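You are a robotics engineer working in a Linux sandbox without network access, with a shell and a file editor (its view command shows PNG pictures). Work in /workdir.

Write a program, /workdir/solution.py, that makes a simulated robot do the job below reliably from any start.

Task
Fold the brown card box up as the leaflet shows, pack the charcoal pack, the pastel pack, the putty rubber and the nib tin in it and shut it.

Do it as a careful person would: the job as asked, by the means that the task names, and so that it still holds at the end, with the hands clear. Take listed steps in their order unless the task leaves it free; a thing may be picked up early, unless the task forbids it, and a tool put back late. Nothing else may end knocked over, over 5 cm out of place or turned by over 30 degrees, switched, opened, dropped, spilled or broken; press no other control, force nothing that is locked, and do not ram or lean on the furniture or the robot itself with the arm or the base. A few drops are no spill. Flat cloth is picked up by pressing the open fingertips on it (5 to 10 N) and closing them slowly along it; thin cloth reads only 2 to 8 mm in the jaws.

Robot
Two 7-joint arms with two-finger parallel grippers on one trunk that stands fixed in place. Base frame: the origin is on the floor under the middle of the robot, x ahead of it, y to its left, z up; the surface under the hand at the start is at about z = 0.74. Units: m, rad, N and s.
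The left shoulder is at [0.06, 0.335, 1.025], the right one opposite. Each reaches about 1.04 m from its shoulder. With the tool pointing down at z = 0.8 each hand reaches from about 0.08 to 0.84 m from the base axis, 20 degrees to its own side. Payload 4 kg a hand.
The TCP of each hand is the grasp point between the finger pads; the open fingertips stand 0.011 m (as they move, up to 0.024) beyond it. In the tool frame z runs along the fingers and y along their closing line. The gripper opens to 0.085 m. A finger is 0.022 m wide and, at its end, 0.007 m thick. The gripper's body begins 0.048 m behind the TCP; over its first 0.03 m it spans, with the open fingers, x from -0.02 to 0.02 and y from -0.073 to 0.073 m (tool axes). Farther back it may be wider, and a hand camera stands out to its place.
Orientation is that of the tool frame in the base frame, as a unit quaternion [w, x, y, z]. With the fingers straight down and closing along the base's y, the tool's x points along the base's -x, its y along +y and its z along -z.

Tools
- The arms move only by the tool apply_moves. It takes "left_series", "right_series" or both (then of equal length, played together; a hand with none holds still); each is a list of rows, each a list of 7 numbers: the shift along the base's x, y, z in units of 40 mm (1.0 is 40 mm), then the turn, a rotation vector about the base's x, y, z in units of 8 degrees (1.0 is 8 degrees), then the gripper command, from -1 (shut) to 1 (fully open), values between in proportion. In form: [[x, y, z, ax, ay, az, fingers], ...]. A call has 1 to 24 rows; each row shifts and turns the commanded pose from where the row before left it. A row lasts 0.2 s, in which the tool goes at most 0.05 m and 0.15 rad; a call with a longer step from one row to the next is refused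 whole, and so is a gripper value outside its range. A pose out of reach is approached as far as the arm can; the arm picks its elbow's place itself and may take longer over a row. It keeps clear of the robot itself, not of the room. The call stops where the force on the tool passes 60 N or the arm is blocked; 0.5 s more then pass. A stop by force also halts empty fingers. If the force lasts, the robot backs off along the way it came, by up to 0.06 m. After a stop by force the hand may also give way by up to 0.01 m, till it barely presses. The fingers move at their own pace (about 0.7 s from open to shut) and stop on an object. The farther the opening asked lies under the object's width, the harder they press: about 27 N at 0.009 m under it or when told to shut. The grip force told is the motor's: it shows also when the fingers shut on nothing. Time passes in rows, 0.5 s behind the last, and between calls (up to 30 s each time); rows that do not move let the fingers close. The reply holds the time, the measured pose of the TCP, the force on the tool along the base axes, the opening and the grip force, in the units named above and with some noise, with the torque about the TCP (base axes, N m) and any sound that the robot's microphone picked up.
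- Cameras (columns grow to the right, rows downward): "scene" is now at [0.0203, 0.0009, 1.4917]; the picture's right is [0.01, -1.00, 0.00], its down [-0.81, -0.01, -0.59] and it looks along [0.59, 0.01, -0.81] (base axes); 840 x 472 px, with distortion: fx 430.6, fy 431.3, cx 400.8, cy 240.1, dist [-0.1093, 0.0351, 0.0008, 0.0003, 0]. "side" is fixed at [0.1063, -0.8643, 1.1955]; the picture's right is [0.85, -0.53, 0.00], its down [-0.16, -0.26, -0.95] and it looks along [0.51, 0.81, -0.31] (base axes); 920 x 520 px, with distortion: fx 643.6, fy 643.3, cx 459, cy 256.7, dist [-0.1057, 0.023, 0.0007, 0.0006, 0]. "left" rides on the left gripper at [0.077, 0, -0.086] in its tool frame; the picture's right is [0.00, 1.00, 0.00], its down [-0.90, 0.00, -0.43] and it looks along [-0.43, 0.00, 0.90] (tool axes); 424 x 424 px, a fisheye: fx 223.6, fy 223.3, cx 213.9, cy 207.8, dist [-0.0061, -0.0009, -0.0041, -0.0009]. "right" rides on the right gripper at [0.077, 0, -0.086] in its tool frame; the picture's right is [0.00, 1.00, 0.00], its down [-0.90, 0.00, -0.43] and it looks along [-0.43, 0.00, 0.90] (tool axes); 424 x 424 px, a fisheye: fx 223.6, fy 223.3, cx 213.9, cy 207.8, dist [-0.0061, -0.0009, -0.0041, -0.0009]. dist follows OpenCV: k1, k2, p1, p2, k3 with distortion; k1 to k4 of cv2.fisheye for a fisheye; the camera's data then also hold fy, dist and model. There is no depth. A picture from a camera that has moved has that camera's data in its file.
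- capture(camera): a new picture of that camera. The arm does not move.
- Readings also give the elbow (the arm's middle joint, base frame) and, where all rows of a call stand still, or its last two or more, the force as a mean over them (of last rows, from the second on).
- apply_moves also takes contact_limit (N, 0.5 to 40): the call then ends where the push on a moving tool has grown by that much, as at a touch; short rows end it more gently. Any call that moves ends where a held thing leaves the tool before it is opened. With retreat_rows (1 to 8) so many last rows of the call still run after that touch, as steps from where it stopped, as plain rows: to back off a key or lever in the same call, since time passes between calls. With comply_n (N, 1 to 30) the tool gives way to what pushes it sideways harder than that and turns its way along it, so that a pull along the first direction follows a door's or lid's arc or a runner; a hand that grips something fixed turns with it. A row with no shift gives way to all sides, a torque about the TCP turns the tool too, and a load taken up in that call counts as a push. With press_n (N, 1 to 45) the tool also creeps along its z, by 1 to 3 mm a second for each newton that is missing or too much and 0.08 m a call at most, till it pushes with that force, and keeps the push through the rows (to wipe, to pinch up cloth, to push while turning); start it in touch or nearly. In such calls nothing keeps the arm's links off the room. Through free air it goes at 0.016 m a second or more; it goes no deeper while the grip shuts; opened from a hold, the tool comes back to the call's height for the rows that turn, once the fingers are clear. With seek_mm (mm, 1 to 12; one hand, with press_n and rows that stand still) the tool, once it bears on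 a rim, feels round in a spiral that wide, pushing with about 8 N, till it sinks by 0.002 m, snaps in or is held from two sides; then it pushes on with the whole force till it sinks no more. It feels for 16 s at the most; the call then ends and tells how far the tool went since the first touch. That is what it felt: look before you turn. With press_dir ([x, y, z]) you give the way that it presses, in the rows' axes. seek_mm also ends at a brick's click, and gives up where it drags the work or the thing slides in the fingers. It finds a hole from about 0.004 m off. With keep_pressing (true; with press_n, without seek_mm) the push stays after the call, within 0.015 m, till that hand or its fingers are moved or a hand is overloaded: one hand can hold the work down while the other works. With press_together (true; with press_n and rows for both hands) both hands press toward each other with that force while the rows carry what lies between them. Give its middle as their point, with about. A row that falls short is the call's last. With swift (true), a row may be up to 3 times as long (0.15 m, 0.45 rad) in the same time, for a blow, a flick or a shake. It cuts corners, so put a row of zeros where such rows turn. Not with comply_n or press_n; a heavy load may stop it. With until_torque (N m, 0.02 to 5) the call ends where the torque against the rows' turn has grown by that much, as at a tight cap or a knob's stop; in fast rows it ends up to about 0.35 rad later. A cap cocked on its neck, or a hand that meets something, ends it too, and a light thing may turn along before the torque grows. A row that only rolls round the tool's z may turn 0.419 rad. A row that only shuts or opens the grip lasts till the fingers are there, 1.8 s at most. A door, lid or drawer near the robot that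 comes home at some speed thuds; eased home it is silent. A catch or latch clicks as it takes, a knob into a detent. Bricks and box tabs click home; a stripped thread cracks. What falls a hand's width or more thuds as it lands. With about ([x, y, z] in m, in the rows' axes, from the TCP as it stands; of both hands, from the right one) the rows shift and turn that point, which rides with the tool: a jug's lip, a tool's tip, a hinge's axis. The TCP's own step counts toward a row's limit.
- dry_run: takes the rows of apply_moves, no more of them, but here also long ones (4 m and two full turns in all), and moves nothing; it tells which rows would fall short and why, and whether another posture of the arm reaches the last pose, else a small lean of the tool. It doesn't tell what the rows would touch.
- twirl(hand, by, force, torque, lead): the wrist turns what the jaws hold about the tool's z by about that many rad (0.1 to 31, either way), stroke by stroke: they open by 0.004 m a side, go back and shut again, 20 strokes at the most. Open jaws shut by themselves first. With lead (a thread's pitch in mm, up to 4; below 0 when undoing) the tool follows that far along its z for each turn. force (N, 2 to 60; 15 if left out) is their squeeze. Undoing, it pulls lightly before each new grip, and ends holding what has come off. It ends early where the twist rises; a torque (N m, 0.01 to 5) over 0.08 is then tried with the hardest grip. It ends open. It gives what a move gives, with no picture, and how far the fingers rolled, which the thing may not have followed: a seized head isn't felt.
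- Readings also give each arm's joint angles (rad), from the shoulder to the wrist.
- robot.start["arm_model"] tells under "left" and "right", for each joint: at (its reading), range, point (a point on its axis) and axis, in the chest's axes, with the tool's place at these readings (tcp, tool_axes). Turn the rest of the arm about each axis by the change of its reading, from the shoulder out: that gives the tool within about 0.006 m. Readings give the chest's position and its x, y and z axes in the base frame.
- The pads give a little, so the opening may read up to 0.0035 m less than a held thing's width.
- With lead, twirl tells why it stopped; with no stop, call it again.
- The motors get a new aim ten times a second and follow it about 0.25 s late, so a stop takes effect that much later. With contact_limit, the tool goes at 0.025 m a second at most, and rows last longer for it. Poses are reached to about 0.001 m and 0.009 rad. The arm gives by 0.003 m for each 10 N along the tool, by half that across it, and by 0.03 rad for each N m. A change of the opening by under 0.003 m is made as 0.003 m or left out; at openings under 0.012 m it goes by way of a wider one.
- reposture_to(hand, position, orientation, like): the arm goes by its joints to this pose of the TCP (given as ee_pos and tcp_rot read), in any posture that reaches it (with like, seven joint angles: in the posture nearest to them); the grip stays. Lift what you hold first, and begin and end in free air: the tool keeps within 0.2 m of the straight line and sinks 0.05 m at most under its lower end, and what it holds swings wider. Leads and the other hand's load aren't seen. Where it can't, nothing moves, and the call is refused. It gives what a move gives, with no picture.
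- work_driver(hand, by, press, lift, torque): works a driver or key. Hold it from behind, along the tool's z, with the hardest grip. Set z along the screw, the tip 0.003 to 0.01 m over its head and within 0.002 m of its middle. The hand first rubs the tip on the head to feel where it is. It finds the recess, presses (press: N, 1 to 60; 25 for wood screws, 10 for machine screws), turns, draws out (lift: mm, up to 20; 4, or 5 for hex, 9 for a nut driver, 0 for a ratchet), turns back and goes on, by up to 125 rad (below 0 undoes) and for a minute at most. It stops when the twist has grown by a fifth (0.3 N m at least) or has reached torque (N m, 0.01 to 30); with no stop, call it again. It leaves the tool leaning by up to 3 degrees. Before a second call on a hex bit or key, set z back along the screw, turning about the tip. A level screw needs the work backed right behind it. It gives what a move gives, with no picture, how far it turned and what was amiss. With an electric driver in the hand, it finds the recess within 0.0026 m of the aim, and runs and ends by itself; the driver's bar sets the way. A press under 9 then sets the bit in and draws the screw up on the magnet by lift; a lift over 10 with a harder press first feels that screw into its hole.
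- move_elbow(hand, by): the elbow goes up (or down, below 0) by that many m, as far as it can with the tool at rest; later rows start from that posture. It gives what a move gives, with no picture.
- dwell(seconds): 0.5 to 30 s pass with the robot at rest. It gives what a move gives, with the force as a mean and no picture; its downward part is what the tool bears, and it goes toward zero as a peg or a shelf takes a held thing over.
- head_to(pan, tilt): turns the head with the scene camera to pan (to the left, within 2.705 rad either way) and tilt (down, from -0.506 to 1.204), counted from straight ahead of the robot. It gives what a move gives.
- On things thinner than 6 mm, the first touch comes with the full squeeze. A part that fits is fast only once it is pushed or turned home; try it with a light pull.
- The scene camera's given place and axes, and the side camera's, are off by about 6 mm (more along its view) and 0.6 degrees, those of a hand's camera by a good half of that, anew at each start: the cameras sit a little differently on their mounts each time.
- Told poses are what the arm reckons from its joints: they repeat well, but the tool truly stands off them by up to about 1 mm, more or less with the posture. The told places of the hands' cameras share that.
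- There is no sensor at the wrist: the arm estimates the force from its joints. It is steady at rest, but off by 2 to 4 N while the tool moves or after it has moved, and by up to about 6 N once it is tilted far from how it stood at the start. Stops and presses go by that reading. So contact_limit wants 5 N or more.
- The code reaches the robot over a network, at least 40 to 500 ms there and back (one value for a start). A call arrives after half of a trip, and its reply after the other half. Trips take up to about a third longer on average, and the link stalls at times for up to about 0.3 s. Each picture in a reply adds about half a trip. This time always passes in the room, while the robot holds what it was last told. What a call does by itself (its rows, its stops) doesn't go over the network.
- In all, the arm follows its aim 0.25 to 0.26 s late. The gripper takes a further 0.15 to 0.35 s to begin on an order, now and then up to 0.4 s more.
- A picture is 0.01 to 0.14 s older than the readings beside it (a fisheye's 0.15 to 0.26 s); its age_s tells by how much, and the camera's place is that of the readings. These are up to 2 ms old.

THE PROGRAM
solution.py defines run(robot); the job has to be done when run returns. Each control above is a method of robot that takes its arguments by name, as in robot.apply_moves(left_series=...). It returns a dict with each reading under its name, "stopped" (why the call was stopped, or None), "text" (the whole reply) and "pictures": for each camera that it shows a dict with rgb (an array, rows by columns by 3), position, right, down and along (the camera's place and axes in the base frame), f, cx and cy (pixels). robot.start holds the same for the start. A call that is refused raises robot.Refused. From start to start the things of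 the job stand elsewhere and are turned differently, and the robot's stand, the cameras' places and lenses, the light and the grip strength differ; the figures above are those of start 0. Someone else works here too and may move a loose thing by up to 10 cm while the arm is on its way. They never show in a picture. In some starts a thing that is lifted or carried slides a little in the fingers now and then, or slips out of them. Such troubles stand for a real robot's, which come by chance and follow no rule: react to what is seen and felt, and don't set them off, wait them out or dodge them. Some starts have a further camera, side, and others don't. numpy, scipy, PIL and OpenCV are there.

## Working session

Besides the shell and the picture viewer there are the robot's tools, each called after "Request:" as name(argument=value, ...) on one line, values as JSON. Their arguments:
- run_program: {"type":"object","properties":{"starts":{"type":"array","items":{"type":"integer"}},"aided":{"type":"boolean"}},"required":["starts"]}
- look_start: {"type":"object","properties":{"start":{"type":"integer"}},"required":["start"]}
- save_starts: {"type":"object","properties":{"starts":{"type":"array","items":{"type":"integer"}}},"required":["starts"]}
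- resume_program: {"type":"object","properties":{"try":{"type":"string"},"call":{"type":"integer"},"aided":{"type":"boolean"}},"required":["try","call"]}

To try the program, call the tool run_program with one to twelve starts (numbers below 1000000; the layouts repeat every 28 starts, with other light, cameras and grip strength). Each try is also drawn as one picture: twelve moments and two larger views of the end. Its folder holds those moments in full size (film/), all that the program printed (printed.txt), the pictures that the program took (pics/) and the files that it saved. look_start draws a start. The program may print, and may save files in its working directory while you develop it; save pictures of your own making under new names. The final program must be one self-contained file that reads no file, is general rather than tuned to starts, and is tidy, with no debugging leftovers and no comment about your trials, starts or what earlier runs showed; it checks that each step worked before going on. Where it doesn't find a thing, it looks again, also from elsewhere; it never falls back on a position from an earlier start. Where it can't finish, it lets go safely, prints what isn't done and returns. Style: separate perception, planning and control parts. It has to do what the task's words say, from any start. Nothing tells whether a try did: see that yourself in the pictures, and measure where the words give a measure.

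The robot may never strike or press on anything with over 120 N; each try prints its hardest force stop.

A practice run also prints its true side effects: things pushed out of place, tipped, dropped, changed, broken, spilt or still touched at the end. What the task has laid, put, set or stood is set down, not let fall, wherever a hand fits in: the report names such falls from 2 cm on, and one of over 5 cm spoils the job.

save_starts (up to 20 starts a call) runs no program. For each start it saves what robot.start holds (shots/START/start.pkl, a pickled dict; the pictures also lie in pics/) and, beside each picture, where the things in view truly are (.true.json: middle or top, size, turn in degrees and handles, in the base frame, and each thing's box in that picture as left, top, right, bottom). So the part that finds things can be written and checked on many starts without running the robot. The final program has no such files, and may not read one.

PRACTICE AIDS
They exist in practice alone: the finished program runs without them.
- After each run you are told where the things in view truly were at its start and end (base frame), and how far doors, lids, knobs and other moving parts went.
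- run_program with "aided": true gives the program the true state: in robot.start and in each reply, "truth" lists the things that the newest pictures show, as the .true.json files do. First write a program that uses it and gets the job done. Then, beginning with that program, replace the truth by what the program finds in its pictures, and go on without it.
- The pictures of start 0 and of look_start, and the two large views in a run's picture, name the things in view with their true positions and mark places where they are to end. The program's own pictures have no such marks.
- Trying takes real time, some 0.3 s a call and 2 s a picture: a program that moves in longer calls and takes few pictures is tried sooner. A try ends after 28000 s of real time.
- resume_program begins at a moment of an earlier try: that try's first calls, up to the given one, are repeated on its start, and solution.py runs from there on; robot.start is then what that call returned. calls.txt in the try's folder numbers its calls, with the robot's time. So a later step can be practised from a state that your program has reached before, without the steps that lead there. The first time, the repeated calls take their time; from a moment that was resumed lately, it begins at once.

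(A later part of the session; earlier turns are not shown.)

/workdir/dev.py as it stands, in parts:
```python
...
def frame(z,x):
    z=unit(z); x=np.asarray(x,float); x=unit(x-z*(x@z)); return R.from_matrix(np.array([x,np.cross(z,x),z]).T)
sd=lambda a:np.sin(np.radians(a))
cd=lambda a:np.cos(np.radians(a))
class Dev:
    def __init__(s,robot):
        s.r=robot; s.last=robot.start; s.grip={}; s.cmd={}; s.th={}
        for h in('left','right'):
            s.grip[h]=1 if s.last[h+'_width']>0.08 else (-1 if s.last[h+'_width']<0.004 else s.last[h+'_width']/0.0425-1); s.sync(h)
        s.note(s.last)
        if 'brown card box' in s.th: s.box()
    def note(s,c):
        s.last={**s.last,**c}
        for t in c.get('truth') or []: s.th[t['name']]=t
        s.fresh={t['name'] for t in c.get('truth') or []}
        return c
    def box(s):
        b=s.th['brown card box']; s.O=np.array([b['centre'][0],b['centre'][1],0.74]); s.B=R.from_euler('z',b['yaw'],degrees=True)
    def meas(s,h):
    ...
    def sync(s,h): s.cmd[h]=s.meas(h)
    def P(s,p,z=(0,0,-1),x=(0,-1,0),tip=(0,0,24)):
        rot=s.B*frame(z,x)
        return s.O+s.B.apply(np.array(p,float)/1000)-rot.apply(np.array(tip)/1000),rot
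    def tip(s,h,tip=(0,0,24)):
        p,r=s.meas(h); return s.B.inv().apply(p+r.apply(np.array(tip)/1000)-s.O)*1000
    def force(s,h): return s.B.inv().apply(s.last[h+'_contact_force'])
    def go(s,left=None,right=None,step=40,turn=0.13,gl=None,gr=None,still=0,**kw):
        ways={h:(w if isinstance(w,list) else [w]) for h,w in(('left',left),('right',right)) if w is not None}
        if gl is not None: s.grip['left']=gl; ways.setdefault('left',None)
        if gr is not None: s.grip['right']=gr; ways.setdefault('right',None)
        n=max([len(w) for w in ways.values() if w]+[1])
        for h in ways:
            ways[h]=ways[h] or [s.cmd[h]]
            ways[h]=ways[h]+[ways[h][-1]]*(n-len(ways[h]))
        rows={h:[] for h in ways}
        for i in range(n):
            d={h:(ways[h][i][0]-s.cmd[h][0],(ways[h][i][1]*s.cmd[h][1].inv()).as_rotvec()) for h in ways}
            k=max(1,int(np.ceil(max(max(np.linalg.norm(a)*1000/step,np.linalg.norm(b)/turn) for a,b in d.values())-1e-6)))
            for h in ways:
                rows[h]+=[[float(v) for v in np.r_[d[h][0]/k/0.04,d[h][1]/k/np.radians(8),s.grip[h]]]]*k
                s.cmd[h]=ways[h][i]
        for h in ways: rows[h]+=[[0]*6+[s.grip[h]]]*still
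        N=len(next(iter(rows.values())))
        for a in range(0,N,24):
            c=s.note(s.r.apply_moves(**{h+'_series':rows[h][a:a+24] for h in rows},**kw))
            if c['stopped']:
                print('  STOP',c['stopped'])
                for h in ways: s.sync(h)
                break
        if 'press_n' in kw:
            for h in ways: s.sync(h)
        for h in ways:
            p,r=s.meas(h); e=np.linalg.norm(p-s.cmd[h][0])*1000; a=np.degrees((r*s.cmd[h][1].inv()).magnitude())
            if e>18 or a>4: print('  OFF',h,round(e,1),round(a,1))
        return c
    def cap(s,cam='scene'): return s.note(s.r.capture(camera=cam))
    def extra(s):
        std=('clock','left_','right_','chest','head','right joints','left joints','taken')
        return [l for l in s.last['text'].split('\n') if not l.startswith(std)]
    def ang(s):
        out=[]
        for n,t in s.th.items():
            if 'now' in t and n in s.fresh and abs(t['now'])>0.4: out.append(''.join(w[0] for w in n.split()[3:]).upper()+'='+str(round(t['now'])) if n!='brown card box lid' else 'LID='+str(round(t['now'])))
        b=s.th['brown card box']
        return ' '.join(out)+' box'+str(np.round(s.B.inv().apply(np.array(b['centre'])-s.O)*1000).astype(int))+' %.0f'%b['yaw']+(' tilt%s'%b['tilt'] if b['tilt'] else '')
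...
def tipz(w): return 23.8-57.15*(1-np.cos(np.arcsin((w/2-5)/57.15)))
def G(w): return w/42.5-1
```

Request:
resume_program(try="009_start15", call=9, aided=true)

```text
start 15: the program ran to its end; ended at 336 s after 33 calls; force stops 0; side effects: class box is still touched; picture: runs/012_start15/film.png
truly, at the start (base frame, m): brown card box middle [0.51, 0.106, 0.741], turned -96.0 degrees; charcoal pack middle [0.438, -0.133, 0.757], turned 32.0 degrees; brown card box inside top [0.512, 0.106, 0.743], turned -96.0 degrees; pastel pack middle [0.471, -0.195, 0.757], turned 29.0 degrees; putty rubber middle [0.503, -0.256, 0.756], turned 27.0 degrees; nib tin middle [0.536, -0.318, 0.757], turned 28.0 degrees; brown card box back wall middle [0.61, 0.096, 0.741], turned to -0.0 degrees (shut 90.0, open 0.0); goods board middle [0.488, -0.228, 0.744], turned 28.0 degrees; brown card box right side middle [0.498, -0.008, 0.741], turned to 0.0 degrees (shut 90.0, open 0.0); brown card box left side middle [0.522, 0.221, 0.741], turned to 0.0 degrees (shut 90.0, open 0.0); brown card box front wall middle [0.41, 0.117, 0.741], turned to -0.0 degrees (shut 90.0, open 0.0); brown card box right back ear middle [0.597, -0.018, 0.741], turned to 0.0 degrees (shut 90.0, open 0.0); brown card box left back ear middle [0.621, 0.21, 0.741], turned to 0.0 degrees (shut 90.0, open 0.0); brown card box wall top middle [0.384, 0.119, 0.741], turned to -0.0 degrees (shut 90.0, open 0.0); brown card box right front ear middle [0.396, 0.003, 0.741], turned to -0.0 degrees (shut 90.0, open 0.0); brown card box lid middle [0.704, 0.086, 0.741], turned to 0.0 degrees (shut 90.0, open 0.0)
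truly, at the end (base frame, m): brown card box middle [0.513, 0.105, 0.741], turned -96.0 degrees; charcoal pack middle [0.438, -0.133, 0.757], turned 32.0 degrees; brown card box inside top [0.515, 0.105, 0.743], turned -96.0 degrees; pastel pack middle [0.471, -0.195, 0.757], turned 29.0 degrees; putty rubber middle [0.503, -0.256, 0.756], turned 27.0 degrees; nib tin middle [0.536, -0.318, 0.757], turned 28.0 degrees; brown card box right side middle [0.503, 0.009, 0.765], turned to 77.1 degrees (shut 90.0, open 0.0); brown card box left side middle [0.526, 0.22, 0.741], turned to 0.0 degrees (shut 90.0, open 0.0); brown card box back wall middle [0.613, 0.094, 0.741], turned to 0.0 degrees (shut 90.0, open 0.0); brown card box front wall middle [0.414, 0.116, 0.741], turned to -0.0 degrees (shut 90.0, open 0.0); brown card box right back ear middle [0.602, -0.002, 0.764], turned to 0.0 degrees (shut 90.0, open 0.0); brown card box right front ear middle [0.401, 0.02, 0.764], turned to 0.0 degrees (shut 90.0, open 0.0); brown card box left back ear middle [0.625, 0.209, 0.741], turned to 0.0 degrees (shut 90.0, open 0.0); brown card box left front ear middle [0.424, 0.23, 0.742], turned to -0.0 degrees (shut 90.0, open 0.0); brown card box wall top middle [0.387, 0.119, 0.742], turned to -0.0 degrees (shut 90.0, open 0.0); brown card box inner wall middle [0.361, 0.121, 0.742], turned to -0.0 degrees (shut 90.0, open 0.0)
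truly, parts that move: brown card box back wall turns from 90 (shut) to 0 (open) degrees: -0 at the start, -0 to -0 on the way, 0 at the end; brown card box right side turns from 90 (shut) to 0 (open) degrees: 0 at the start, 0 to 129.9 on the way, 77.1 at the end; brown card box left side turns from 90 (shut) to 0 (open) degrees: 0 at the start, 0 to 0 on the way, 0 at the end; brown card box front wall turns from 90 (shut) to 0 (open) degrees: -0 at the start, -0 to -0 on the way, -0 at the end; brown card box right back ear turns from 90 (shut) to 0 (open) degrees: 0 at the start, 0 to 0 on the way, 0 at the end; brown card box left back ear turns from 90 (shut) to 0 (open) degrees: 0 at the start, 0 to 0 on the way, 0 at the end; brown card box wall top turns from 90 (shut) to 0 (open) degrees: -0 at the start, -0 to -0 on the way, -0 at the end; brown card box right front ear turns from 90 (shut) to 0 (open) degrees: -0 at the start, -0 to -0 on the way, 0 at the end
55 [120.6   2.2  25.1] [ 7.7 -0.4  2.6] RS=51 box[0 1 1] -96
  rel [135.5   1.2  59.4] [-0.3 -0.1 -1.2] RS=22 box[0 1 1] -96
90 [93.2  0.1 29.6] [ 4.7  0.6 -2.4] RS=95 box[0 1 1] -96
  rel [140.7   0.9  28.9] [-1.4  0.9  0. ] RS=47 box[0 1 1] -96
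90 [92.   1.  31.4] [ 3.5  0.5 -2.8] RS=96 box[1 1 1] -96
 dwell5 [91.9  1.2 31.4] [ 3.1  0.7 -2.8] RS=97 box[1 1 1] -96
  rel [140.7   1.3  29.1] [-1.6  0.3 -1.2] RS=55 box[1 1 1] -96
90 [91.4  0.9 31.7] [ 3.7  0.6 -2. ] RS=97 box[1 1 1] -96
 dwell25 [91.5  1.4 31.7] [ 3.7  1.  -2. ] RS=97 box[1 2 1] -96
  rel [140.4   0.9  29.5] [-1.3  0.4 -0.4] RS=57 box[1 2 1] -96
90 [91.2  1.5 31.7] [ 4.2 -0.4 -2.1] RS=98 box[1 2 1] -96
 dwell60 [91.3  1.9 31.8] [ 4.5  1.  -2.4] RS=98 box[1 2 1] -96
  rel [140.    0.8  29.4] [-1.  -0.  -0.6] RS=57 box[1 2 1] -96
125 [72.4  1.6 26.8] [ 4.4 -0.4  0.4] RS=129 box[1 2 1] -96
  rel [140.2   1.4  29.4] [-1.  -0.5 -1. ] RS=64 box[1 2 1] -96
125 [72.3  1.5 27. ] [ 5.5 -0.3  0.3] RS=129 box[1 2 1] -96
 dwell5 [72.2  1.6 26.9] [ 5.4 -0.1  0.4] RS=129 box[1 2 1] -96
  rel [140.1   1.7  29.8] [-0.9  0.3 -0.3] RS=75 box[1 2 1] -96
125 [72.1  1.5 26.5] [ 6.3 -0.   0.7] RS=130 box[1 2 1] -96
 dwell25 [71.9  1.7 26.6] [6.1 0.2 0.7] RS=130 box[1 3 1] -96
  rel [139.9   1.5  29.7] [-1.3  0.2 -1.2] RS=77 box[1 3 1] -96
125 [71.6  2.  26.7] [4.  0.2 0.4] RS=130 box[1 3 1] -96
 dwell60 [71.5  2.3 26.8] [3.7 0.9 0.5] RS=130 box[1 3 1] -96
  rel [139.9   2.1  29.8] [-1.9  0.4 -1.3] RS=77 box[1 3 1] -96
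free [139.8   2.   29.7] [-2.   0.4 -1.3] RS=77 box[1 3 1] -96
free [139.8   2.   29.7] [-2.1  0.3 -1.3] RS=77 box[2 3 1] -96
free [139.8   2.   29.7] [-2.1  0.3 -1.4] RS=77 box[2 3 1] -96
```

```bash
cd /workdir
cat > exp.py <<'E'
def run(robot):
    d=Dev(robot)
    d.go(right=(np.array([0.4,-0.35,1.0]),d.cmd['right'][1]))
    T=(0,0,tipz(85))
    rz=lambda a:(sd(a),-cd(a),0)
    d.go(left=d.P((0,30,100),x=rz(45),tip=T))
    d.go(left=d.P((0,30,6),x=rz(45),tip=T),still=2); d.cap()
    d.go(left=d.P((0,30,-1),x=rz(45),tip=T),step=4,still=2); print(d.tip('left',T),d.force('left'),d.ang())
    d.go(left=d.P((-60,30,-1),x=rz(45),tip=T),step=10,still=2); print(d.tip('left',T),d.force('left'),d.ang())
    d.go(left=d.P((-60,30,-1),x=rz(90),tip=T),step=10,turn=0.06,still=2); print(d.tip('left',T),d.force('left'),d.ang())
    d.go(left=d.P((-60,0,-4),x=rz(90),tip=T),step=10,turn=0.06,still=2); print(d.tip('left',T),d.force('left'),d.ang())
    d.go(left=d.P((-60,0,-4),x=rz(55),tip=T),step=10,turn=0.06,still=2); print(d.tip('left',T),d.force('left'),d.ang())
    d.go(left=d.P((-60,0,100),x=rz(55),tip=T)); d.cap(); print(d.ang())
    print(robot.dry_run(right_series=[list((np.array(d.last['left_ee_pos'])-d.last['right_ee_pos'])/0.04/20)+[0,0,0,1]]*20)['text'])
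E
cat dev.py exp.py > solution.py
```

```text
(no output)
```

Request:
run_program(starts=[15], aided=true)

```text
start 15: the program ran to its end; ended at 18 s after 12 calls; force stops 0; side effects: none; picture: runs/013_start15/film.png
truly, at the start (base frame, m): brown card box middle [0.51, 0.106, 0.741], turned -96.0 degrees; charcoal pack middle [0.438, -0.133, 0.757], turned 32.0 degrees; brown card box inside top [0.512, 0.106, 0.743], turned -96.0 degrees; pastel pack middle [0.471, -0.195, 0.757], turned 29.0 degrees; putty rubber middle [0.503, -0.256, 0.756], turned 27.0 degrees; nib tin middle [0.536, -0.318, 0.757], turned 28.0 degrees; brown card box back wall middle [0.61, 0.096, 0.741], turned to -0.0 degrees (shut 90.0, open 0.0); goods board middle [0.488, -0.228, 0.744], turned 28.0 degrees; brown card box right side middle [0.498, -0.008, 0.741], turned to 0.0 degrees (shut 90.0, open 0.0); brown card box left side middle [0.522, 0.221, 0.741], turned to 0.0 degrees (shut 90.0, open 0.0); brown card box front wall middle [0.41, 0.117, 0.741], turned to -0.0 degrees (shut 90.0, open 0.0); brown card box right back ear middle [0.597, -0.018, 0.741], turned to 0.0 degrees (shut 90.0, open 0.0); brown card box left back ear middle [0.621, 0.21, 0.741], turned to 0.0 degrees (shut 90.0, open 0.0); brown card box wall top middle [0.384, 0.119, 0.741], turned to -0.0 degrees (shut 90.0, open 0.0); brown card box right front ear middle [0.396, 0.003, 0.741], turned to -0.0 degrees (shut 90.0, open 0.0); brown card box lid middle [0.704, 0.086, 0.741], turned to 0.0 degrees (shut 90.0, open 0.0)
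truly, at the end (base frame, m): brown card box middle [0.499, 0.145, 0.742], turned -96.0 degrees; charcoal pack middle [0.438, -0.133, 0.757], turned 32.0 degrees; brown card box inside top [0.501, 0.145, 0.743], turned -96.0 degrees; pastel pack middle [0.471, -0.195, 0.757], turned 29.0 degrees; putty rubber middle [0.503, -0.256, 0.756], turned 27.0 degrees; nib tin middle [0.536, -0.318, 0.757], turned 28.0 degrees; brown card box back wall middle [0.599, 0.135, 0.742], turned to -0.0 degrees (shut 90.0, open 0.0); brown card box left side middle [0.511, 0.26, 0.742], turned to 0.0 degrees (shut 90.0, open 0.0); brown card box front wall middle [0.4, 0.155, 0.742], turned to 0.0 degrees (shut 90.0, open 0.0); brown card box left back ear middle [0.61, 0.25, 0.742], turned to 0.0 degrees (shut 90.0, open 0.0); brown card box right side middle [0.488, 0.03, 0.742], turned to 0.0 degrees (shut 90.0, open 0.0); brown card box wall top middle [0.373, 0.157, 0.742], turned to 0.0 degrees (shut 90.0, open 0.0); brown card box left front ear middle [0.409, 0.27, 0.742], turned to 0.0 degrees (shut 90.0, open 0.0); brown card box right back ear middle [0.587, 0.021, 0.742], turned to 0.0 degrees (shut 90.0, open 0.0); brown card box inner wall middle [0.347, 0.16, 0.742], turned to 0.0 degrees (shut 90.0, open 0.0); brown card box right front ear middle [0.386, 0.041, 0.742], turned to 0.0 degrees (shut 90.0, open 0.0)
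truly, parts that move: brown card box back wall turns from 90 (shut) to 0 (open) degrees: -0 at the start, -0 to -0 on the way, -0 at the end; brown card box right side turns from 90 (shut) to 0 (open) degrees: 0 at the start, 0 to 0 on the way, 0 at the end; brown card box left side turns from 90 (shut) to 0 (open) degrees: 0 at the start, 0 to 0 on the way, 0 at the end; brown card box front wall turns from 90 (shut) to 0 (open) degrees: -0 at the start, -0 to -0 on the way, 0 at the end; brown card box right back ear turns from 90 (shut) to 0 (open) degrees: 0 at the start, 0 to 0 on the way, 0 at the end; brown card box left back ear turns from 90 (shut) to 0 (open) degrees: 0 at the start, 0 to 0 on the way, 0 at the end; brown card box wall top turns from 90 (shut) to 0 (open) degrees: -0 at the start, -0 to -0 on the way, 0 at the end; brown card box right front ear turns from 90 (shut) to 0 (open) degrees: -0 at the start, -0 to -0 on the way, 0 at the end
[ 0.6 30.7  3.7] [-1.4 -2.8  9.4]  box[0 0 1] -96
[-56.3  31.2   3.2] [ 1.9 -0.   6.8]  box[-40   4   1] -96
[-59.6  31.8   3.3] [-2.4 -0.4  8.5]  box[-40   4   1] -96
[-60.    5.1   2.6] [-1.4  4.5  9.9]  box[-39 -13   1] -95
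[-59.1   3.4   2.1] [-0.3  1.9 11.1]  box[-38 -14   1] -96
  STOP stopped in row 3 (left hand): the held thing left the tool; the commanded pose is now the measured one
 box[-38 -15   2] -96
right hand would fall short: row 17, 18, 19, 20 (row 17: the arm would meet the other arm; short by 0.009 m and 0.0 rad; no clear posture reaches the last pose from here; it does with the tool turned by [0.524, 0.0, 0.0] rad about the base axes)
```

```bash
cd /workdir
python3 - <<'E'
s=open('dev.py').read()
old=s[s.index("        N=len(next(iter(rows.values())))"):s.index("        if 'press_n' in kw:")]
new='''        N=len(next(iter(rows.values())))
        for a in range(0,N,24):
            c=s.note(s.r.apply_moves(**{h+'_series':rows[h][a:a+24] for h in rows},**kw))
            if c['stopped']:
                print('  STOP',c['stopped'])
                for h in ways: s.sync(h)
                if 'held thing' in c['stopped'] and not kw:
                    k=min(a+int(c['stopped'].split('row ')[1].split()[0].strip(':,')),len(wi))-1
                    return s.go(step=step,turn=turn,still=still,**{h:ways[h][wi[k]:] for h in ways})
                break
'''
s=s.replace(old,new).replace("        rows={h:[] for h in ways}\n","        rows={h:[] for h in ways}; wi=[]\n").replace("            for h in ways:\n                rows[h]+=","            wi+=[i]*k\n            for h in ways:\n                rows[h]+=")
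s=s.replace("if 'brown card box' in s.th: s.box()","if 'brown card box' not in s.th: s.cap()\n        s.box()")
s=s.replace("s.B=R.from_euler('z',b['yaw'],degrees=True)","""yaw=b['yaw']
        ax=[t['axis'] for n,t in s.th.items() if n in s.fresh and n.split('box ')[-1] in('back wall','lid','lid flap')]
        pv=[np.array(t['pivot'][:2])-b['centre'][:2] for n,t in s.th.items() if n in s.fresh and n.split('box ')[-1]=='back wall']
        ys=[yaw]+[np.degrees(np.arctan2(a[1],a[0])) for a in ax[:1]]*2+[np.degrees(np.arctan2(p[1],p[0]))-90 for p in pv]
        s.B=R.from_euler('z',yaw+np.mean([(y-yaw+180)%360-180 for y in ys]),degrees=True)""")
s=s.replace("if n!='brown card box lid' else 'LID='+str(round(t['now'])))","if n!='brown card box lid' else 'LID='+str(round(t['now'])))")
open('dev.py','w').write(s)
E
cat > steps.py <<'E'
HAND={1:'right',-1:'left'}
def hold(d,s,at,force=30,lean=30,w=60,cam=1):
    """hand HAND[s] presses on the card at `at`, leaning to its side s"""
    h=HAND[s]; z=(-s*sd(lean),0,-cd(lean)); T=(0,0,tipz(w)); x=(-s*cam,0,0)
    g={'g'+h[0]:G(w)}
    d.go(**{h:d.P((at[0],at[1],110),z,x,T)},**g)
    d.go(**{h:d.P((at[0],at[1],11),z,x,T)},step=30)
    d.go(**{h:d.cmd[h]},still=5,press_n=force,press_dir=[0,0,-1],keep_pressing=True)
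    print('hold',d.tip(h,T),d.force(h))
def rise(d,h,z=130):
    p,r=d.cmd[h]; d.go(**{h:(np.array([p[0],p[1],0.74+z/1000]),r)})
def side(d,s,cam=-1):
    h=HAND[s]; w=40; tip=(0,-20*s*-cam,tipz(w))
    def P(x,z,t=7): return d.P((s*x,0,z),(-s*sd(t),0,-cd(t)),(0,cam,0),tip)
    go=lambda p,**k:d.go(**{h:p},**k)
    r=lambda t:print(t,d.tip(h,tip),d.force(h),d.ang())
    go(P(146,70),**{'g'+h[0]:G(w)}); go([P(146,10),P(146,-1.5)],step=30,still=1); r('down')
    go([P(126,-1.5)]+[P(91.5+34.5*cd(a),-1.5+44*sd(a)) for a in (8,16,24,32,40)],step=8); r('lift')
    go([P(146,25),P(146,1)])
    def E(a):
        t=np.interp(a,[60,120],[7,25])
        return P(91.5+47.3*cd(a)+1.5*sd(a)-5,max(0,47.3*sd(a)-14),t) if a<85 else P(93+33*cd(a)-3,33*sd(a),t)
    go([E(b) for b in np.linspace(12,130,13)],step=10); r('over')
    d.note(d.r.dwell(seconds=8))
    go([E(b) for b in (115,100)]+[P(108,32,12),P(108,70,12)],step=15); r('rel')
def ear(d,s,e,cam=-1,gap=11.7):
    h=HAND[s]
    def P(xb,yb,w,z=13): return d.P((s*(xb+w/2),e*(73.2+yb),z),(0,0,-1),(0,cam,0),(0,0,tipz(w)))
    go=lambda p,w,**k:d.go(**{h:p},**{'g'+h[0]:G(w)},**k)
    r=lambda t:print(t,d.tip(h),d.force(h),round(d.last[h+'_width']*1000,1),d.ang())
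    go(P(126,35,0,80),0); go(P(126,35,0),0); r('ear down')
    go([P(100,35,0),P(85,33,0),P(72,25,0)],0,step=10); r('a')
    go([P(66,20,50)],50,step=10,still=3); r('b')
    go([P(62,5,50),P(60,-15,50),P(62,-35,50)],50,step=10); r('c')
    for w in (35,22,gap):
        go(P(93-w,-35,w),w,still=2); r('w%d'%w)
    d.note(d.r.dwell(seconds=8))
    go(P(55,-35,55),55,still=3); r('open')
    go(P(55,-35,55,80),55); r('up')
E
cat > exp.py <<'E'
def run(robot):
    d=Dev(robot)
    hold(d,1,(35,0)); side(d,-1); rise(d,'left'); rise(d,'right'); d.cap(); print(d.ang()); d.box()
    hold(d,-1,(-35,0)); side(d,1); d.cap(); print(d.ang()); d.box()
    ear(d,1,-1); d.cap(); d.cap('side')
    ear(d,1,1); d.cap(); print(d.ang())
E
cat dev.py steps.py exp.py > solution.py
```

```text
(no output)
```

Request:
run_program(starts=[15], aided=true)

```text
start 15: the program ran to its end; ended at 109 s after 50 calls; force stops 0; side effects: class box is still touched; picture: runs/014_start15/film.png
truly, at the start (base frame, m): brown card box middle [0.51, 0.106, 0.741], turned -96.0 degrees; charcoal pack middle [0.438, -0.133, 0.757], turned 32.0 degrees; brown card box inside top [0.512, 0.106, 0.743], turned -96.0 degrees; pastel pack middle [0.471, -0.195, 0.757], turned 29.0 degrees; putty rubber middle [0.503, -0.256, 0.756], turned 27.0 degrees; nib tin middle [0.536, -0.318, 0.757], turned 28.0 degrees; brown card box back wall middle [0.61, 0.096, 0.741], turned to -0.0 degrees (shut 90.0, open 0.0); goods board middle [0.488, -0.228, 0.744], turned 28.0 degrees; brown card box right side middle [0.498, -0.008, 0.741], turned to 0.0 degrees (shut 90.0, open 0.0); brown card box left side middle [0.522, 0.221, 0.741], turned to 0.0 degrees (shut 90.0, open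 0.0); brown card box front wall middle [0.41, 0.117, 0.741], turned to -0.0 degrees (shut 90.0, open 0.0); brown card box right back ear middle [0.597, -0.018, 0.741], turned to 0.0 degrees (shut 90.0, open 0.0); brown card box left back ear middle [0.621, 0.21, 0.741], turned to 0.0 degrees (shut 90.0, open 0.0); brown card box wall top middle [0.384, 0.119, 0.741], turned to -0.0 degrees (shut 90.0, open 0.0); brown card box right front ear middle [0.396, 0.003, 0.741], turned to -0.0 degrees (shut 90.0, open 0.0); brown card box lid middle [0.704, 0.086, 0.741], turned to 0.0 degrees (shut 90.0, open 0.0)
truly, at the end (base frame, m): brown card box middle [0.511, 0.107, 0.741], turned -96.0 degrees; charcoal pack middle [0.438, -0.133, 0.757], turned 32.0 degrees; brown card box inside top [0.513, 0.106, 0.743], turned -96.0 degrees; pastel pack middle [0.471, -0.195, 0.757], turned 29.0 degrees; putty rubber middle [0.503, -0.256, 0.756], turned 27.0 degrees; nib tin middle [0.536, -0.318, 0.757], turned 28.0 degrees; brown card box left side middle [0.521, 0.202, 0.765], turned to 78.5 degrees (shut 90.0, open 0.0); brown card box right back ear middle [0.572, 0.026, 0.772], turned to 100.9 degrees (shut 90.0, open 0.0); brown card box right side middle [0.501, 0.008, 0.764], turned to 72.2 degrees (shut 90.0, open 0.0); brown card box back wall middle [0.611, 0.096, 0.741], turned to 0.0 degrees (shut 90.0, open 0.0); brown card box left back ear middle [0.62, 0.192, 0.764], turned to 0.0 degrees (shut 90.0, open 0.0); brown card box front wall middle [0.412, 0.117, 0.742], turned to 0.0 degrees (shut 90.0, open 0.0); brown card box left front ear middle [0.419, 0.213, 0.765], turned to 0.0 degrees (shut 90.0, open 0.0); brown card box right front ear middle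 [0.437, 0.042, 0.773], turned to 102.1 degrees (shut 90.0, open 0.0); brown card box wall top middle [0.385, 0.12, 0.742], turned to -0.0 degrees (shut 90.0, open 0.0); brown card box inner wall middle [0.359, 0.122, 0.742], turned to -0.0 degrees (shut 90.0, open 0.0)
truly, parts that move: brown card box back wall turns from 90 (shut) to 0 (open) degrees: -0 at the start, -0 to -0 on the way, 0 at the end; brown card box right side turns from 90 (shut) to 0 (open) degrees: 0 at the start, 0 to 131.4 on the way, 72.2 at the end; brown card box left side turns from 90 (shut) to 0 (open) degrees: 0 at the start, 0 to 133.5 on the way, 78.5 at the end; brown card box front wall turns from 90 (shut) to 0 (open) degrees: -0 at the start, -0 to -0 on the way, 0 at the end; brown card box right back ear turns from 90 (shut) to 0 (open) degrees: 0 at the start, 0 to 168.7 on the way, 100.9 at the end; brown card box left back ear turns from 90 (shut) to 0 (open) degrees: 0 at the start, 0 to 0 on the way, 0 at the end; brown card box wall top turns from 90 (shut) to 0 (open) degrees: -0 at the start, -0 to -0 on the way, -0 at the end; brown card box right front ear turns from 90 (shut) to 0 (open) degrees: -0 at the start, -0 to 170.8 on the way, 102.1 at the end
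  OFF right 9.9 4.2
hold [35.6  0.2  7.4] [ 8.1 -3.6 30.8]
down [-145.9    0.9    1. ] [-2.4  0.1  6.3]  box[-1  0  1] -96
lift [-128.2    1.7   27.8] [-13.9  -0.3   3.8] LS=35 box[-1  0  1] -96
over [-70.9   1.2  26.1] [-4.3 -0.6  3.5] LS=132 box[-1  0  1] -96
rel [-108.5    0.3   69.4] [-0.4 -1.2 -0.4] LS=78 box[-1  0  1] -96
  STOP stopped in row 2 (right hand): the held thing left the tool; the commanded pose is now the measured one
LS=78 box[-1  0  2] -96
hold [-35.2   1.4   7.9] [-2.7 -3.6 30.9]
down [145.9  -0.1   0.8] [ 0.3 -0.7  6.2] LS=78 box[0 1 1] -96
lift [128.7   1.   25.8] [14.3 -0.1  2.6] RS=33 LS=78 box[0 1 1] -96
over [71.8  2.2 25.3] [3.5 0.9 2.2] RS=131 LS=78 box[0 1 1] -96
rel [109.1   1.   70. ] [-0.8 -0.1 -0.3] RS=77 LS=78 box[0 1 1] -96
RS=77 LS=78 box[0 1 1] -96
ear down [ 127.  -107.5   11.6] [-0.2 -0.6  0.1] 0.0 RS=77 LS=78 box[0 0 1] -96
a [ 72.7 -98.4  12.1] [ 2.1 -1.5  0.4] 0.0 RS=90 LS=78 RFE=65 box[0 0 1] -96
b [ 92.4 -92.6   8.2] [-0.4 -0.3  0.1] 49.6 RS=86 LS=78 RFE=79 box[0 0 1] -96
c [ 87.9 -37.7   8.3] [-0.5 -0.8  0. ] 50.0 RS=76 LS=78 RFE=148 box[0 0 1] -96
w35 [ 76.4 -37.3  11. ] [1.1 0.6 0.2] 35.2 RS=89 LS=78 RFE=146 box[0 0 1] -96
w22 [ 82.6 -37.6  11.9] [1.5 0.7 0.4] 22.4 RS=89 LS=78 RFE=158 box[0 0 1] -96
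w11 [ 88.5 -38.4  12.5] [ 2.1 -0.3 -0.1] 10.4 RS=90 LS=78 RFE=171 box[0 0 1] -96
open [ 83.2 -37.6   8. ] [-0.5  0.7  0.9] 55.6 RS=78 LS=78 RFE=141 box[0 0 1] -96
up [ 83.1 -38.2  74.3] [-0.1  1.  -0.4] 55.6 RS=71 LS=78 RFE=102 box[0 0 1] -96
ear down [126.4 108.2  12.5] [ 1.3 -0.4  1.2] 0.0 RS=71 LS=78 RFE=102 box[0 0 1] -96
a [73.1 98.8 11.9] [ 1.6  2.6 -0.4] 0.0 RS=91 LS=78 RBE=61 RFE=102 box[0 0 1] -96
b [92.3 93.6  8.6] [0.6 1.2 0.2] 50.0 RS=88 LS=78 RBE=76 RFE=102 box[0 0 1] -96
c [88.  38.3  9. ] [-0.5  1.4 -0.2] 50.0 RS=76 LS=78 RBE=146 RFE=102 box[0 0 1] -96
w35 [76.7 37.7 10.1] [-0.3 -0.9 -0.4] 35.2 RS=89 LS=78 RBE=143 RFE=102 box[0 0 1] -96
w22 [83.7 38.7 11.9] [-0.   1.2  0. ] 21.6 RS=88 LS=78 RBE=158 RFE=102 box[0 0 1] -96
w11 [88.  38.  11.6] [-0.1 -0.2 -0.2] 12.0 RS=89 LS=78 RBE=169 RFE=102 box[0 0 1] -96
open [83.  38.1  7. ] [-0.2  0.5  1.3] 55.2 RS=77 LS=78 RBE=136 RFE=102 box[0 0 1] -96
up [83.4 38.2 74.4] [-0.1 -0.3 -0.9] 55.2 RS=72 LS=78 RBE=101 RFE=102 box[0 0 1] -96
RS=72 LS=78 RBE=101 RFE=102 box[0 0 1] -96
```

```bash
cd /workdir
python3 - <<'E'
s=open('steps.py').read()
s=s[:s.index('def ear')]+'''def ear(d,s,e,cam=-1,gap=22):
    h=HAND[s]
    def P(xb,yb,w,z=13): return d.P((s*(xb+w/2),e*(73.2+yb),z),(0,0,-1),(0,cam,0),(0,0,tipz(w)))
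    go=lambda p,w,**k:d.go(**{h:p},**{'g'+h[0]:G(w)},**k)
    r=lambda t:print(t,d.tip(h),d.force(h),round(d.last[h+'_width']*1000,1),d.ang())
    go(P(126,35,0,80),0); go([P(126,35,0),P(100,35,0),P(85,33,0),P(72,25,0)],0,step=15)
    go([P(66,20,50)],50,step=10,still=3)
    go([P(62,5,50),P(60,-15,50),P(62,-35,50)],50,step=10)
    go(P(93-gap,-35,gap),gap,step=3,still=2); r('pinch')
    d.note(d.r.dwell(seconds=8))
    go(P(55,-35,55),55,step=6,still=1)
    go([P(53,-18,55),P(53,-8,55),P(53,0,55,20),P(53,0,55,80)],55,step=15); r('up')
def front(d,s=1,X=10):
    h=HAND[s]
    def P(u,z,w,f,t=0):
        # f=+1: inner face of the outer finger, f=-1: inner face of the inner finger
        return d.P((s*X,-76.6-u,z),(0,sd(t),-cd(t)),(-s,0,0),(0,-s*f*w/2,tipz(w)))
    go=lambda p,w,**k:d.go(**{h:p},**{'g'+h[0]:G(w)},**k)
    r=lambda t,w,f:print(t,d.tip(h,(0,-s*f*w/2,tipz(w))),d.force(h),round(d.last[h+'_width']*1000,1),d.ang(),d.extra() or '')
    w=60
    go(P(110,80,w,1,6),w); go([P(110,10,w,1,6),P(108,-1.5,w,1,6)],w,step=30,still=1); r('down',w,1)
    go([P(93,-1.5,w,1,6)]+[P(93*cd(a),-1.5+98*sd(a),w,1,6) for a in (5,10,15,20,25,30)],w,step=8); r('lift',w,1)
    go([P(110,45,w,1,6),P(110,1,w,1,6)],w); r('rel',w,1)
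    go([P(100*cd(a)-6,max(0,100*sd(a)-18),w,1,10) for a in np.linspace(10,50,6)],w,step=10); r('50',w,1)
    go([P(78*cd(a),78*sd(a),w,1,10) for a in (60,75,90)],w,step=10); r('90',w,1)
    d.cap('side')
    return P,go,r
'''
open('steps.py','w').write(s)
E
cat > exp.py <<'E'
def run(robot):
    d=Dev(robot)
    hold(d,1,(35,0)); side(d,-1); rise(d,'left'); rise(d,'right'); d.cap(); print(d.ang()); d.box()
    hold(d,-1,(-35,0)); side(d,1); d.cap(); print(d.ang()); d.box()
    ear(d,1,-1); ear(d,1,1); rise(d,'right'); rise(d,'left')
    hold(d,1,(35,0),15); ear(d,-1,-1); ear(d,-1,1); rise(d,'left'); rise(d,'right')
    d.cap(); d.box(); print(d.ang())
    hold(d,-1,(-40,25))
    front(d)
E
cat dev.py steps.py exp.py > solution.py
```

```text
(no output)
```

Request:
run_program(starts=[15], aided=true)

```text
start 15: the program ran to its end; ended at 187 s after 77 calls; force stops 0; side effects: class box is still touched; class box left back ear is still touched; picture: runs/015_start15/film.png
truly, at the start (base frame, m): brown card box middle [0.51, 0.106, 0.741], turned -96.0 degrees; charcoal pack middle [0.438, -0.133, 0.757], turned 32.0 degrees; brown card box inside top [0.512, 0.106, 0.743], turned -96.0 degrees; pastel pack middle [0.471, -0.195, 0.757], turned 29.0 degrees; putty rubber middle [0.503, -0.256, 0.756], turned 27.0 degrees; nib tin middle [0.536, -0.318, 0.757], turned 28.0 degrees; brown card box back wall middle [0.61, 0.096, 0.741], turned to -0.0 degrees (shut 90.0, open 0.0); goods board middle [0.488, -0.228, 0.744], turned 28.0 degrees; brown card box right side middle [0.498, -0.008, 0.741], turned to 0.0 degrees (shut 90.0, open 0.0); brown card box left side middle [0.522, 0.221, 0.741], turned to 0.0 degrees (shut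 90.0, open 0.0); brown card box front wall middle [0.41, 0.117, 0.741], turned to -0.0 degrees (shut 90.0, open 0.0); brown card box right back ear middle [0.597, -0.018, 0.741], turned to 0.0 degrees (shut 90.0, open 0.0); brown card box left back ear middle [0.621, 0.21, 0.741], turned to 0.0 degrees (shut 90.0, open 0.0); brown card box wall top middle [0.384, 0.119, 0.741], turned to -0.0 degrees (shut 90.0, open 0.0); brown card box right front ear middle [0.396, 0.003, 0.741], turned to -0.0 degrees (shut 90.0, open 0.0); brown card box lid middle [0.704, 0.086, 0.741], turned to 0.0 degrees (shut 90.0, open 0.0)
truly, at the end (base frame, m): brown card box middle [0.518, 0.124, 0.741], turned -93.0 degrees; charcoal pack middle [0.438, -0.133, 0.757], turned 32.0 degrees; brown card box inside top [0.52, 0.124, 0.743], turned -93.0 degrees; pastel pack middle [0.471, -0.195, 0.757], turned 29.0 degrees; putty rubber middle [0.503, -0.256, 0.756], turned 27.0 degrees; nib tin middle [0.536, -0.318, 0.757], turned 28.0 degrees; brown card box left back ear middle [0.595, 0.184, 0.764], turned to 88.3 degrees (shut 90.0, open 0.0); brown card box left side middle [0.523, 0.214, 0.765], turned to 91.9 degrees (shut 90.0, open 0.0); brown card box back wall middle [0.618, 0.118, 0.742], turned to 0.0 degrees (shut 90.0, open 0.0); brown card box right front ear middle [0.442, 0.058, 0.772], turned to 93.1 degrees (shut 90.0, open 0.0); brown card box left front ear middle [0.45, 0.189, 0.764], turned to 92.6 degrees (shut 90.0, open 0.0); brown card box right back ear middle [0.585, 0.048, 0.771], turned to 93.8 degrees (shut 90.0, open 0.0); brown card box front wall middle [0.418, 0.13, 0.742], turned to 0.0 degrees (shut 90.0, open 0.0); brown card box right side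 middle [0.512, 0.026, 0.764], turned to 74.6 degrees (shut 90.0, open 0.0); brown card box wall top middle [0.391, 0.131, 0.742], turned to 7.7 degrees (shut 90.0, open 0.0); brown card box inner wall middle [0.365, 0.133, 0.745], turned to -1.5 degrees (shut 90.0, open 0.0)
truly, parts that move: brown card box back wall turns from 90 (shut) to 0 (open) degrees: -0 at the start, -0 to -0 on the way, 0 at the end; brown card box right side turns from 90 (shut) to 0 (open) degrees: 0 at the start, 0 to 131.9 on the way, 74.6 at the end; brown card box left side turns from 90 (shut) to 0 (open) degrees: 0 at the start, 0 to 132.6 on the way, 91.9 at the end; brown card box front wall turns from 90 (shut) to 0 (open) degrees: -0 at the start, -0 to 0.2 on the way, 0 at the end; brown card box right back ear turns from 90 (shut) to 0 (open) degrees: 0 at the start, 0 to 158 on the way, 93.8 at the end; brown card box left back ear turns from 90 (shut) to 0 (open) degrees: 0 at the start, 0 to 157.7 on the way, 88.3 at the end; brown card box wall top turns from 90 (shut) to 0 (open) degrees: -0 at the start, -0 to 7.7 on the way, 7.7 at the end; brown card box right front ear turns from 90 (shut) to 0 (open) degrees: -0 at the start, -0 to 157.7 on the way, 93.1 at the end
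  OFF right 9.9 4.2
hold [35.6  0.2  7.4] [ 8.1 -3.6 30.8]
down [-145.9    0.9    1. ] [-2.4  0.1  6.3]  box[-1  0  1] -96
lift [-128.2    1.7   27.8] [-13.9  -0.3   3.8] LS=35 box[-1  0  1] -96
over [-71.1   1.2  26.4] [-4.2 -0.7  2.8] LS=132 box[-1  0  1] -96
rel [-108.5   -0.7   68.6] [-0.  -0.6 -0.2] LS=78 box[-1  0  1] -96
  STOP stopped in row 2 (right hand): the held thing left the tool; the commanded pose is now the measured one
LS=78 box[-1  0  2] -96
hold [-34.    0.2   8.1] [-2.  -3.1 30.6]
down [145.7  -0.6   0.7] [ 1.  -0.5  7.5] LS=78 box[0 1 1] -96
lift [128.7   0.4  25.7] [14.2 -0.2  2.4] RS=33 LS=78 box[0 1 1] -96
over [70.8  1.1 25.6] [3.8 0.9 1.9] RS=131 LS=78 box[0 1 1] -96
rel [108.5   0.   69.5] [-1.1  0.2 -0.4] RS=78 LS=78 box[0 1 1] -96
RS=78 LS=78 box[0 1 1] -96
pinch [ 82.6 -38.2  11.5] [ 1.2 -0.9  0. ] 22.4 RS=89 LS=78 RFE=158 box[0 0 1] -96
up [ 81.3 -73.1  74.4] [-0.2  1.7 -0.8] 55.2 RS=71 LS=78 RFE=93 box[0 0 1] -96
pinch [83.4 38.1 11.4] [ 0.6  0.9 -0.5] 22.4 RS=88 LS=78 RBE=158 RFE=93 box[0 0 1] -96
up [81.5 73.6 75.1] [ 0.5 -0.6 -0.7] 55.2 RS=75 LS=78 RBE=94 RFE=93 box[0 0 1] -96
  STOP stopped in row 3 (left hand): the held thing left the tool; the commanded pose is now the measured one
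hold [33.6  1.8  7.6] [-0.2 -2.5 12.4]
pinch [-82.6 -38.5  12.9] [-2.5 -0.7 -1.1] 22.0 RS=75 LS=89 RBE=94 RFE=93 LFE=157 box[0 2 1] -96
up [-80.6 -73.2  76.3] [-0.6 -0.2 -0.8] 55.2 RS=75 LS=75 RBE=94 RFE=93 LFE=93 box[0 2 1] -96
pinch [-82.1  38.7  12.9] [-3.2  0.6  0.6] 22.4 RS=75 LS=89 RBE=94 LBE=158 RFE=93 LFE=93 box[0 2 1] -96
up [-80.1  73.5  75.6] [-1.  -0.7 -1.5] 55.6 RS=75 LS=72 RBE=94 LBE=94 RFE=93 LFE=93 box[0 2 1] -96
  STOP stopped in row 3 (right hand): the held thing left the tool; the commanded pose is now the measured one
RS=75 LS=72 RBE=94 LBE=94 RFE=93 LFE=93 box[0 0 2] -96
hold [-38.7  25.8   8.2] [-0.1 -5.9 30.7]
down [   9.7 -184.6    1.1] [0.7 0.3 4.9] 59.2 RS=75 LS=92 RBE=94 LBE=88 RFE=93 LFE=93 box[-17   2   1] -94 
lift [  10.3 -156.7   48.1] [ 0.1  0.4 -1.3] 59.2 RS=75 LS=92 RBE=94 LBE=88 RFE=93 LFE=93 box[-17   2   1] -93 
rel [  10.1 -187.2    1.3] [0.2 0.  1.3] 59.2 RS=75 LS=92 RBE=94 LBE=88 RFE=93 LFE=93 box[-17   2   1] -93 
50 [  10.6 -134.8   59.1] [-0.3 -0.  -0.3] 59.2 RS=75 LS=92 RBE=94 LBE=88 WT=8 RFE=93 IW=-2 LFE=93 box[-17   3   1] -93 
90 [ 10.  -76.5  78.6] [-0.7  0.4  1.8] 59.2 RS=75 LS=92 RBE=94 LBE=88 WT=8 RFE=93 IW=-2 LFE=93 box[-17   3   1] -93
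```

```bash
cd /workdir
python3 - <<'E'
s=open('steps.py').read()
a=s.index('def hold'); b=s.index('def rise')
s=s[:a]+'''def hold(d,h,at,az,force=30,lean=20,w=50,cam=1):
    """hand h presses on the card at `at`, leaning toward azimuth az (box frame); cam=1 camera on top"""
    z=(-cd(az)*sd(lean),-sd(az)*sd(lean),-cd(lean)); T=(0,0,tipz(w)); x=(-cam*cd(az),-cam*sd(az),0)
    g={'g'+h[0]:G(w)}
    turn_to(d,h,d.P((at[0],at[1],110),z,x,T),**g)
    d.go(**{h:d.P((at[0],at[1],10),z,x,T)},step=30)
    d.go(**{h:d.cmd[h]},still=5,press_n=force,press_dir=[0,0,-1],keep_pressing=True)
    print('hold',d.tip(h,T),d.force(h))
def roll(h,r):
    x=r.as_matrix()[:,0]; z=r.as_matrix()[:,2]
    r0=R.align_vectors([[0,0,-1]],[z])[0]; x=r0.apply(x)
    a=np.degrees(np.arctan2(x[1],x[0]))-180
    if h=='right': a=-a
    return (a+45)%360-45
def turn_to(d,h,pose,**k):
    a0,a1=roll(h,d.cmd[h][1]),roll(h,pose[1]); sg=1 if h=='left' else -1
    way=[]
    if abs(a1-a0)>100:
        for f in (0.25,0.5,0.75):
            a=180+sg*(a0+f*(a1-a0)); way.append((d.cmd[h][0]*(1-f)+pose[0]*f,frame((0,0,-1),(cd(a),sd(a),0))))
    d.go(**{h:way+[pose]},**k)
def park(d,h):
    p,r=d.cmd[h]; rise(d,h); sg=1 if h=='left' else -1
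    d.go(**{h:(np.array([0.42,d.O[1]+sg*0.3,0.74+0.15]),R.align_vectors([[0,0,-1]],[r.as_matrix()[:,2]])[0]*r)})
'''+s[b:]
s=s.replace("    go(P(110,80,w,1,6),w); go","    turn_to(d,h,P(110,90,w,1,6),**{'g'+h[0]:G(w)}); go")
open('steps.py','w').write(s)
E
cat > exp.py <<'E'
def run(robot):
    d=Dev(robot); d.cap(); d.box(); print(d.ang())
    park(d,'right')
    hold(d,'left',(0,35),90,cam=-1)
    P,go,r=front(d,X=0)
    go([P(60,60,60,1,10),P(90,70,60,1,10),P(100,110,60,1,10)],60,still=2); r('rel',60,1)
    d.cap('side')
E
cat dev.py steps.py exp.py > solution.py; tail -16 runs/015_start15/calls.txt
```

```text
62 160.6 s apply_moves
63 162.9 s apply_moves
64 163.7 s apply_moves
65 164.7 s apply_moves
66 165.7 s apply_moves
67 165.7 s capture
68 169.7 s apply_moves
69 171.1 s apply_moves
70 172.8 s apply_moves
71 174.6 s apply_moves
72 176.1 s apply_moves
73 179.5 s apply_moves
74 181.3 s apply_moves
75 184.3 s apply_moves
76 186.7 s apply_moves
77 186.7 s capture
```

Request:
resume_program(try="015_start15", call=67, aided=true)

```text
start 15: the program ran to its end; ended at 198 s after 16 calls; force stops 0; side effects: class box is still touched; picture: runs/016_start15/film.png
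truly, at the start (base frame, m): brown card box middle [0.51, 0.106, 0.741], turned -96.0 degrees; charcoal pack middle [0.438, -0.133, 0.757], turned 32.0 degrees; brown card box inside top [0.512, 0.106, 0.743], turned -96.0 degrees; pastel pack middle [0.471, -0.195, 0.757], turned 29.0 degrees; putty rubber middle [0.503, -0.256, 0.756], turned 27.0 degrees; nib tin middle [0.536, -0.318, 0.757], turned 28.0 degrees; brown card box back wall middle [0.61, 0.096, 0.741], turned to -0.0 degrees (shut 90.0, open 0.0); goods board middle [0.488, -0.228, 0.744], turned 28.0 degrees; brown card box right side middle [0.498, -0.008, 0.741], turned to 0.0 degrees (shut 90.0, open 0.0); brown card box left side middle [0.522, 0.221, 0.741], turned to 0.0 degrees (shut 90.0, open 0.0); brown card box front wall middle [0.41, 0.117, 0.741], turned to -0.0 degrees (shut 90.0, open 0.0); brown card box right back ear middle [0.597, -0.018, 0.741], turned to 0.0 degrees (shut 90.0, open 0.0); brown card box left back ear middle [0.621, 0.21, 0.741], turned to 0.0 degrees (shut 90.0, open 0.0); brown card box wall top middle [0.384, 0.119, 0.741], turned to -0.0 degrees (shut 90.0, open 0.0); brown card box right front ear middle [0.396, 0.003, 0.741], turned to -0.0 degrees (shut 90.0, open 0.0); brown card box lid middle [0.704, 0.086, 0.741], turned to 0.0 degrees (shut 90.0, open 0.0)
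truly, at the end (base frame, m): brown card box middle [0.516, 0.106, 0.741], turned -96.0 degrees; charcoal pack middle [0.438, -0.133, 0.757], turned 32.0 degrees; brown card box inside top [0.518, 0.106, 0.743], turned -96.0 degrees; pastel pack middle [0.471, -0.195, 0.757], turned 29.0 degrees; putty rubber middle [0.503, -0.256, 0.756], turned 27.0 degrees; nib tin middle [0.536, -0.318, 0.757], turned 28.0 degrees; brown card box back wall middle [0.616, 0.096, 0.742], turned to 0.0 degrees (shut 90.0, open 0.0); brown card box right back ear middle [0.579, 0.027, 0.771], turned to 93.8 degrees (shut 90.0, open 0.0); brown card box left back ear middle [0.595, 0.172, 0.772], turned to 93.7 degrees (shut 90.0, open 0.0); brown card box right side middle [0.506, 0.009, 0.764], turned to 74.6 degrees (shut 90.0, open 0.0); brown card box left side middle [0.526, 0.205, 0.764], turned to 72.2 degrees (shut 90.0, open 0.0); brown card box inner wall middle [0.363, 0.122, 0.744], turned to -1.5 degrees (shut 90.0, open 0.0); brown card box right front ear middle [0.437, 0.045, 0.772], turned to 93.1 degrees (shut 90.0, open 0.0); brown card box left front ear middle [0.452, 0.184, 0.773], turned to 92.6 degrees (shut 90.0, open 0.0); brown card box wall top middle [0.389, 0.12, 0.742], turned to 6.6 degrees (shut 90.0, open 0.0); brown card box front wall middle [0.416, 0.117, 0.741], turned to -0.0 degrees (shut 90.0, open 0.0)
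truly, parts that move: brown card box back wall turns from 90 (shut) to 0 (open) degrees: -0 at the start, -0 to 0.1 on the way, 0 at the end; brown card box right side turns from 90 (shut) to 0 (open) degrees: 0 at the start, 0 to 131.9 on the way, 74.6 at the end; brown card box left side turns from 90 (shut) to 0 (open) degrees: 0 at the start, 0 to 132.6 on the way, 72.2 at the end; brown card box front wall turns from 90 (shut) to 0 (open) degrees: -0 at the start, -0 to 0.3 on the way, -0 at the end; brown card box right back ear turns from 90 (shut) to 0 (open) degrees: 0 at the start, 0 to 158 on the way, 93.8 at the end; brown card box left back ear turns from 90 (shut) to 0 (open) degrees: 0 at the start, 0 to 157.7 on the way, 93.7 at the end; brown card box wall top turns from 90 (shut) to 0 (open) degrees: -0 at the start, -0.1 to 6.6 on the way, 6.6 at the end; brown card box right front ear turns from 90 (shut) to 0 (open) degrees: -0 at the start, -0 to 157.7 on the way, 93.1 at the end
LBE=94 RS=75 RFE=93 RBE=94 LS=72 LFE=93 box[0 0 2] -96
hold [ 0.6 33.8  6.3] [-3.6 -9.3 30.6]
down [   0.5 -184.5    1. ] [-0.4 -0.5  3.4] 59.6 LBE=94 RS=75 RFE=93 RBE=94 LS=72 LFE=93 box[0 1 1] -96 
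lift [   0.5 -157.5   48.4] [-0.1  0.1  0.2] 59.2 LBE=94 RS=75 RFE=93 RBE=94 LS=72 LFE=93 box[0 2 1] -96 
rel [   0.7 -187.1    1.8] [1.1 0.3 0.7] 59.2 LBE=94 RS=75 RFE=93 RBE=94 LS=72 LFE=93 box[0 2 1] -96 
50 [   0.4 -134.9   60.2] [-0.   1.1 -0.5] 59.2 LBE=94 RS=75 RFE=93 RBE=94 LS=72 LFE=93 WT=7 IW=-2 box[1 3 1] -96 
  OFF right 47.0 0.2
90 [   0.4 -121.9   65.6] [ 0.4 -0.5 -0.3] 59.2 LBE=94 RS=75 RFE=93 RBE=94 LS=72 LFE=93 WT=7 IW=-2 box[1 3 1] -96 ['right hand out of reach, approached as far as the arm can: row 3 (row 3: the arm would meet the other arm; short by 0.007 m and 0.0 rad)']
  OFF right 46.9 0.3
rel [   0.1 -221.7   97.4] [ 0.4  0.5 -0.4] 59.2 LBE=94 RS=75 RFE=93 RBE=94 LS=72 LFE=93 WT=7 IW=-2 box[1 3 1] -96
```

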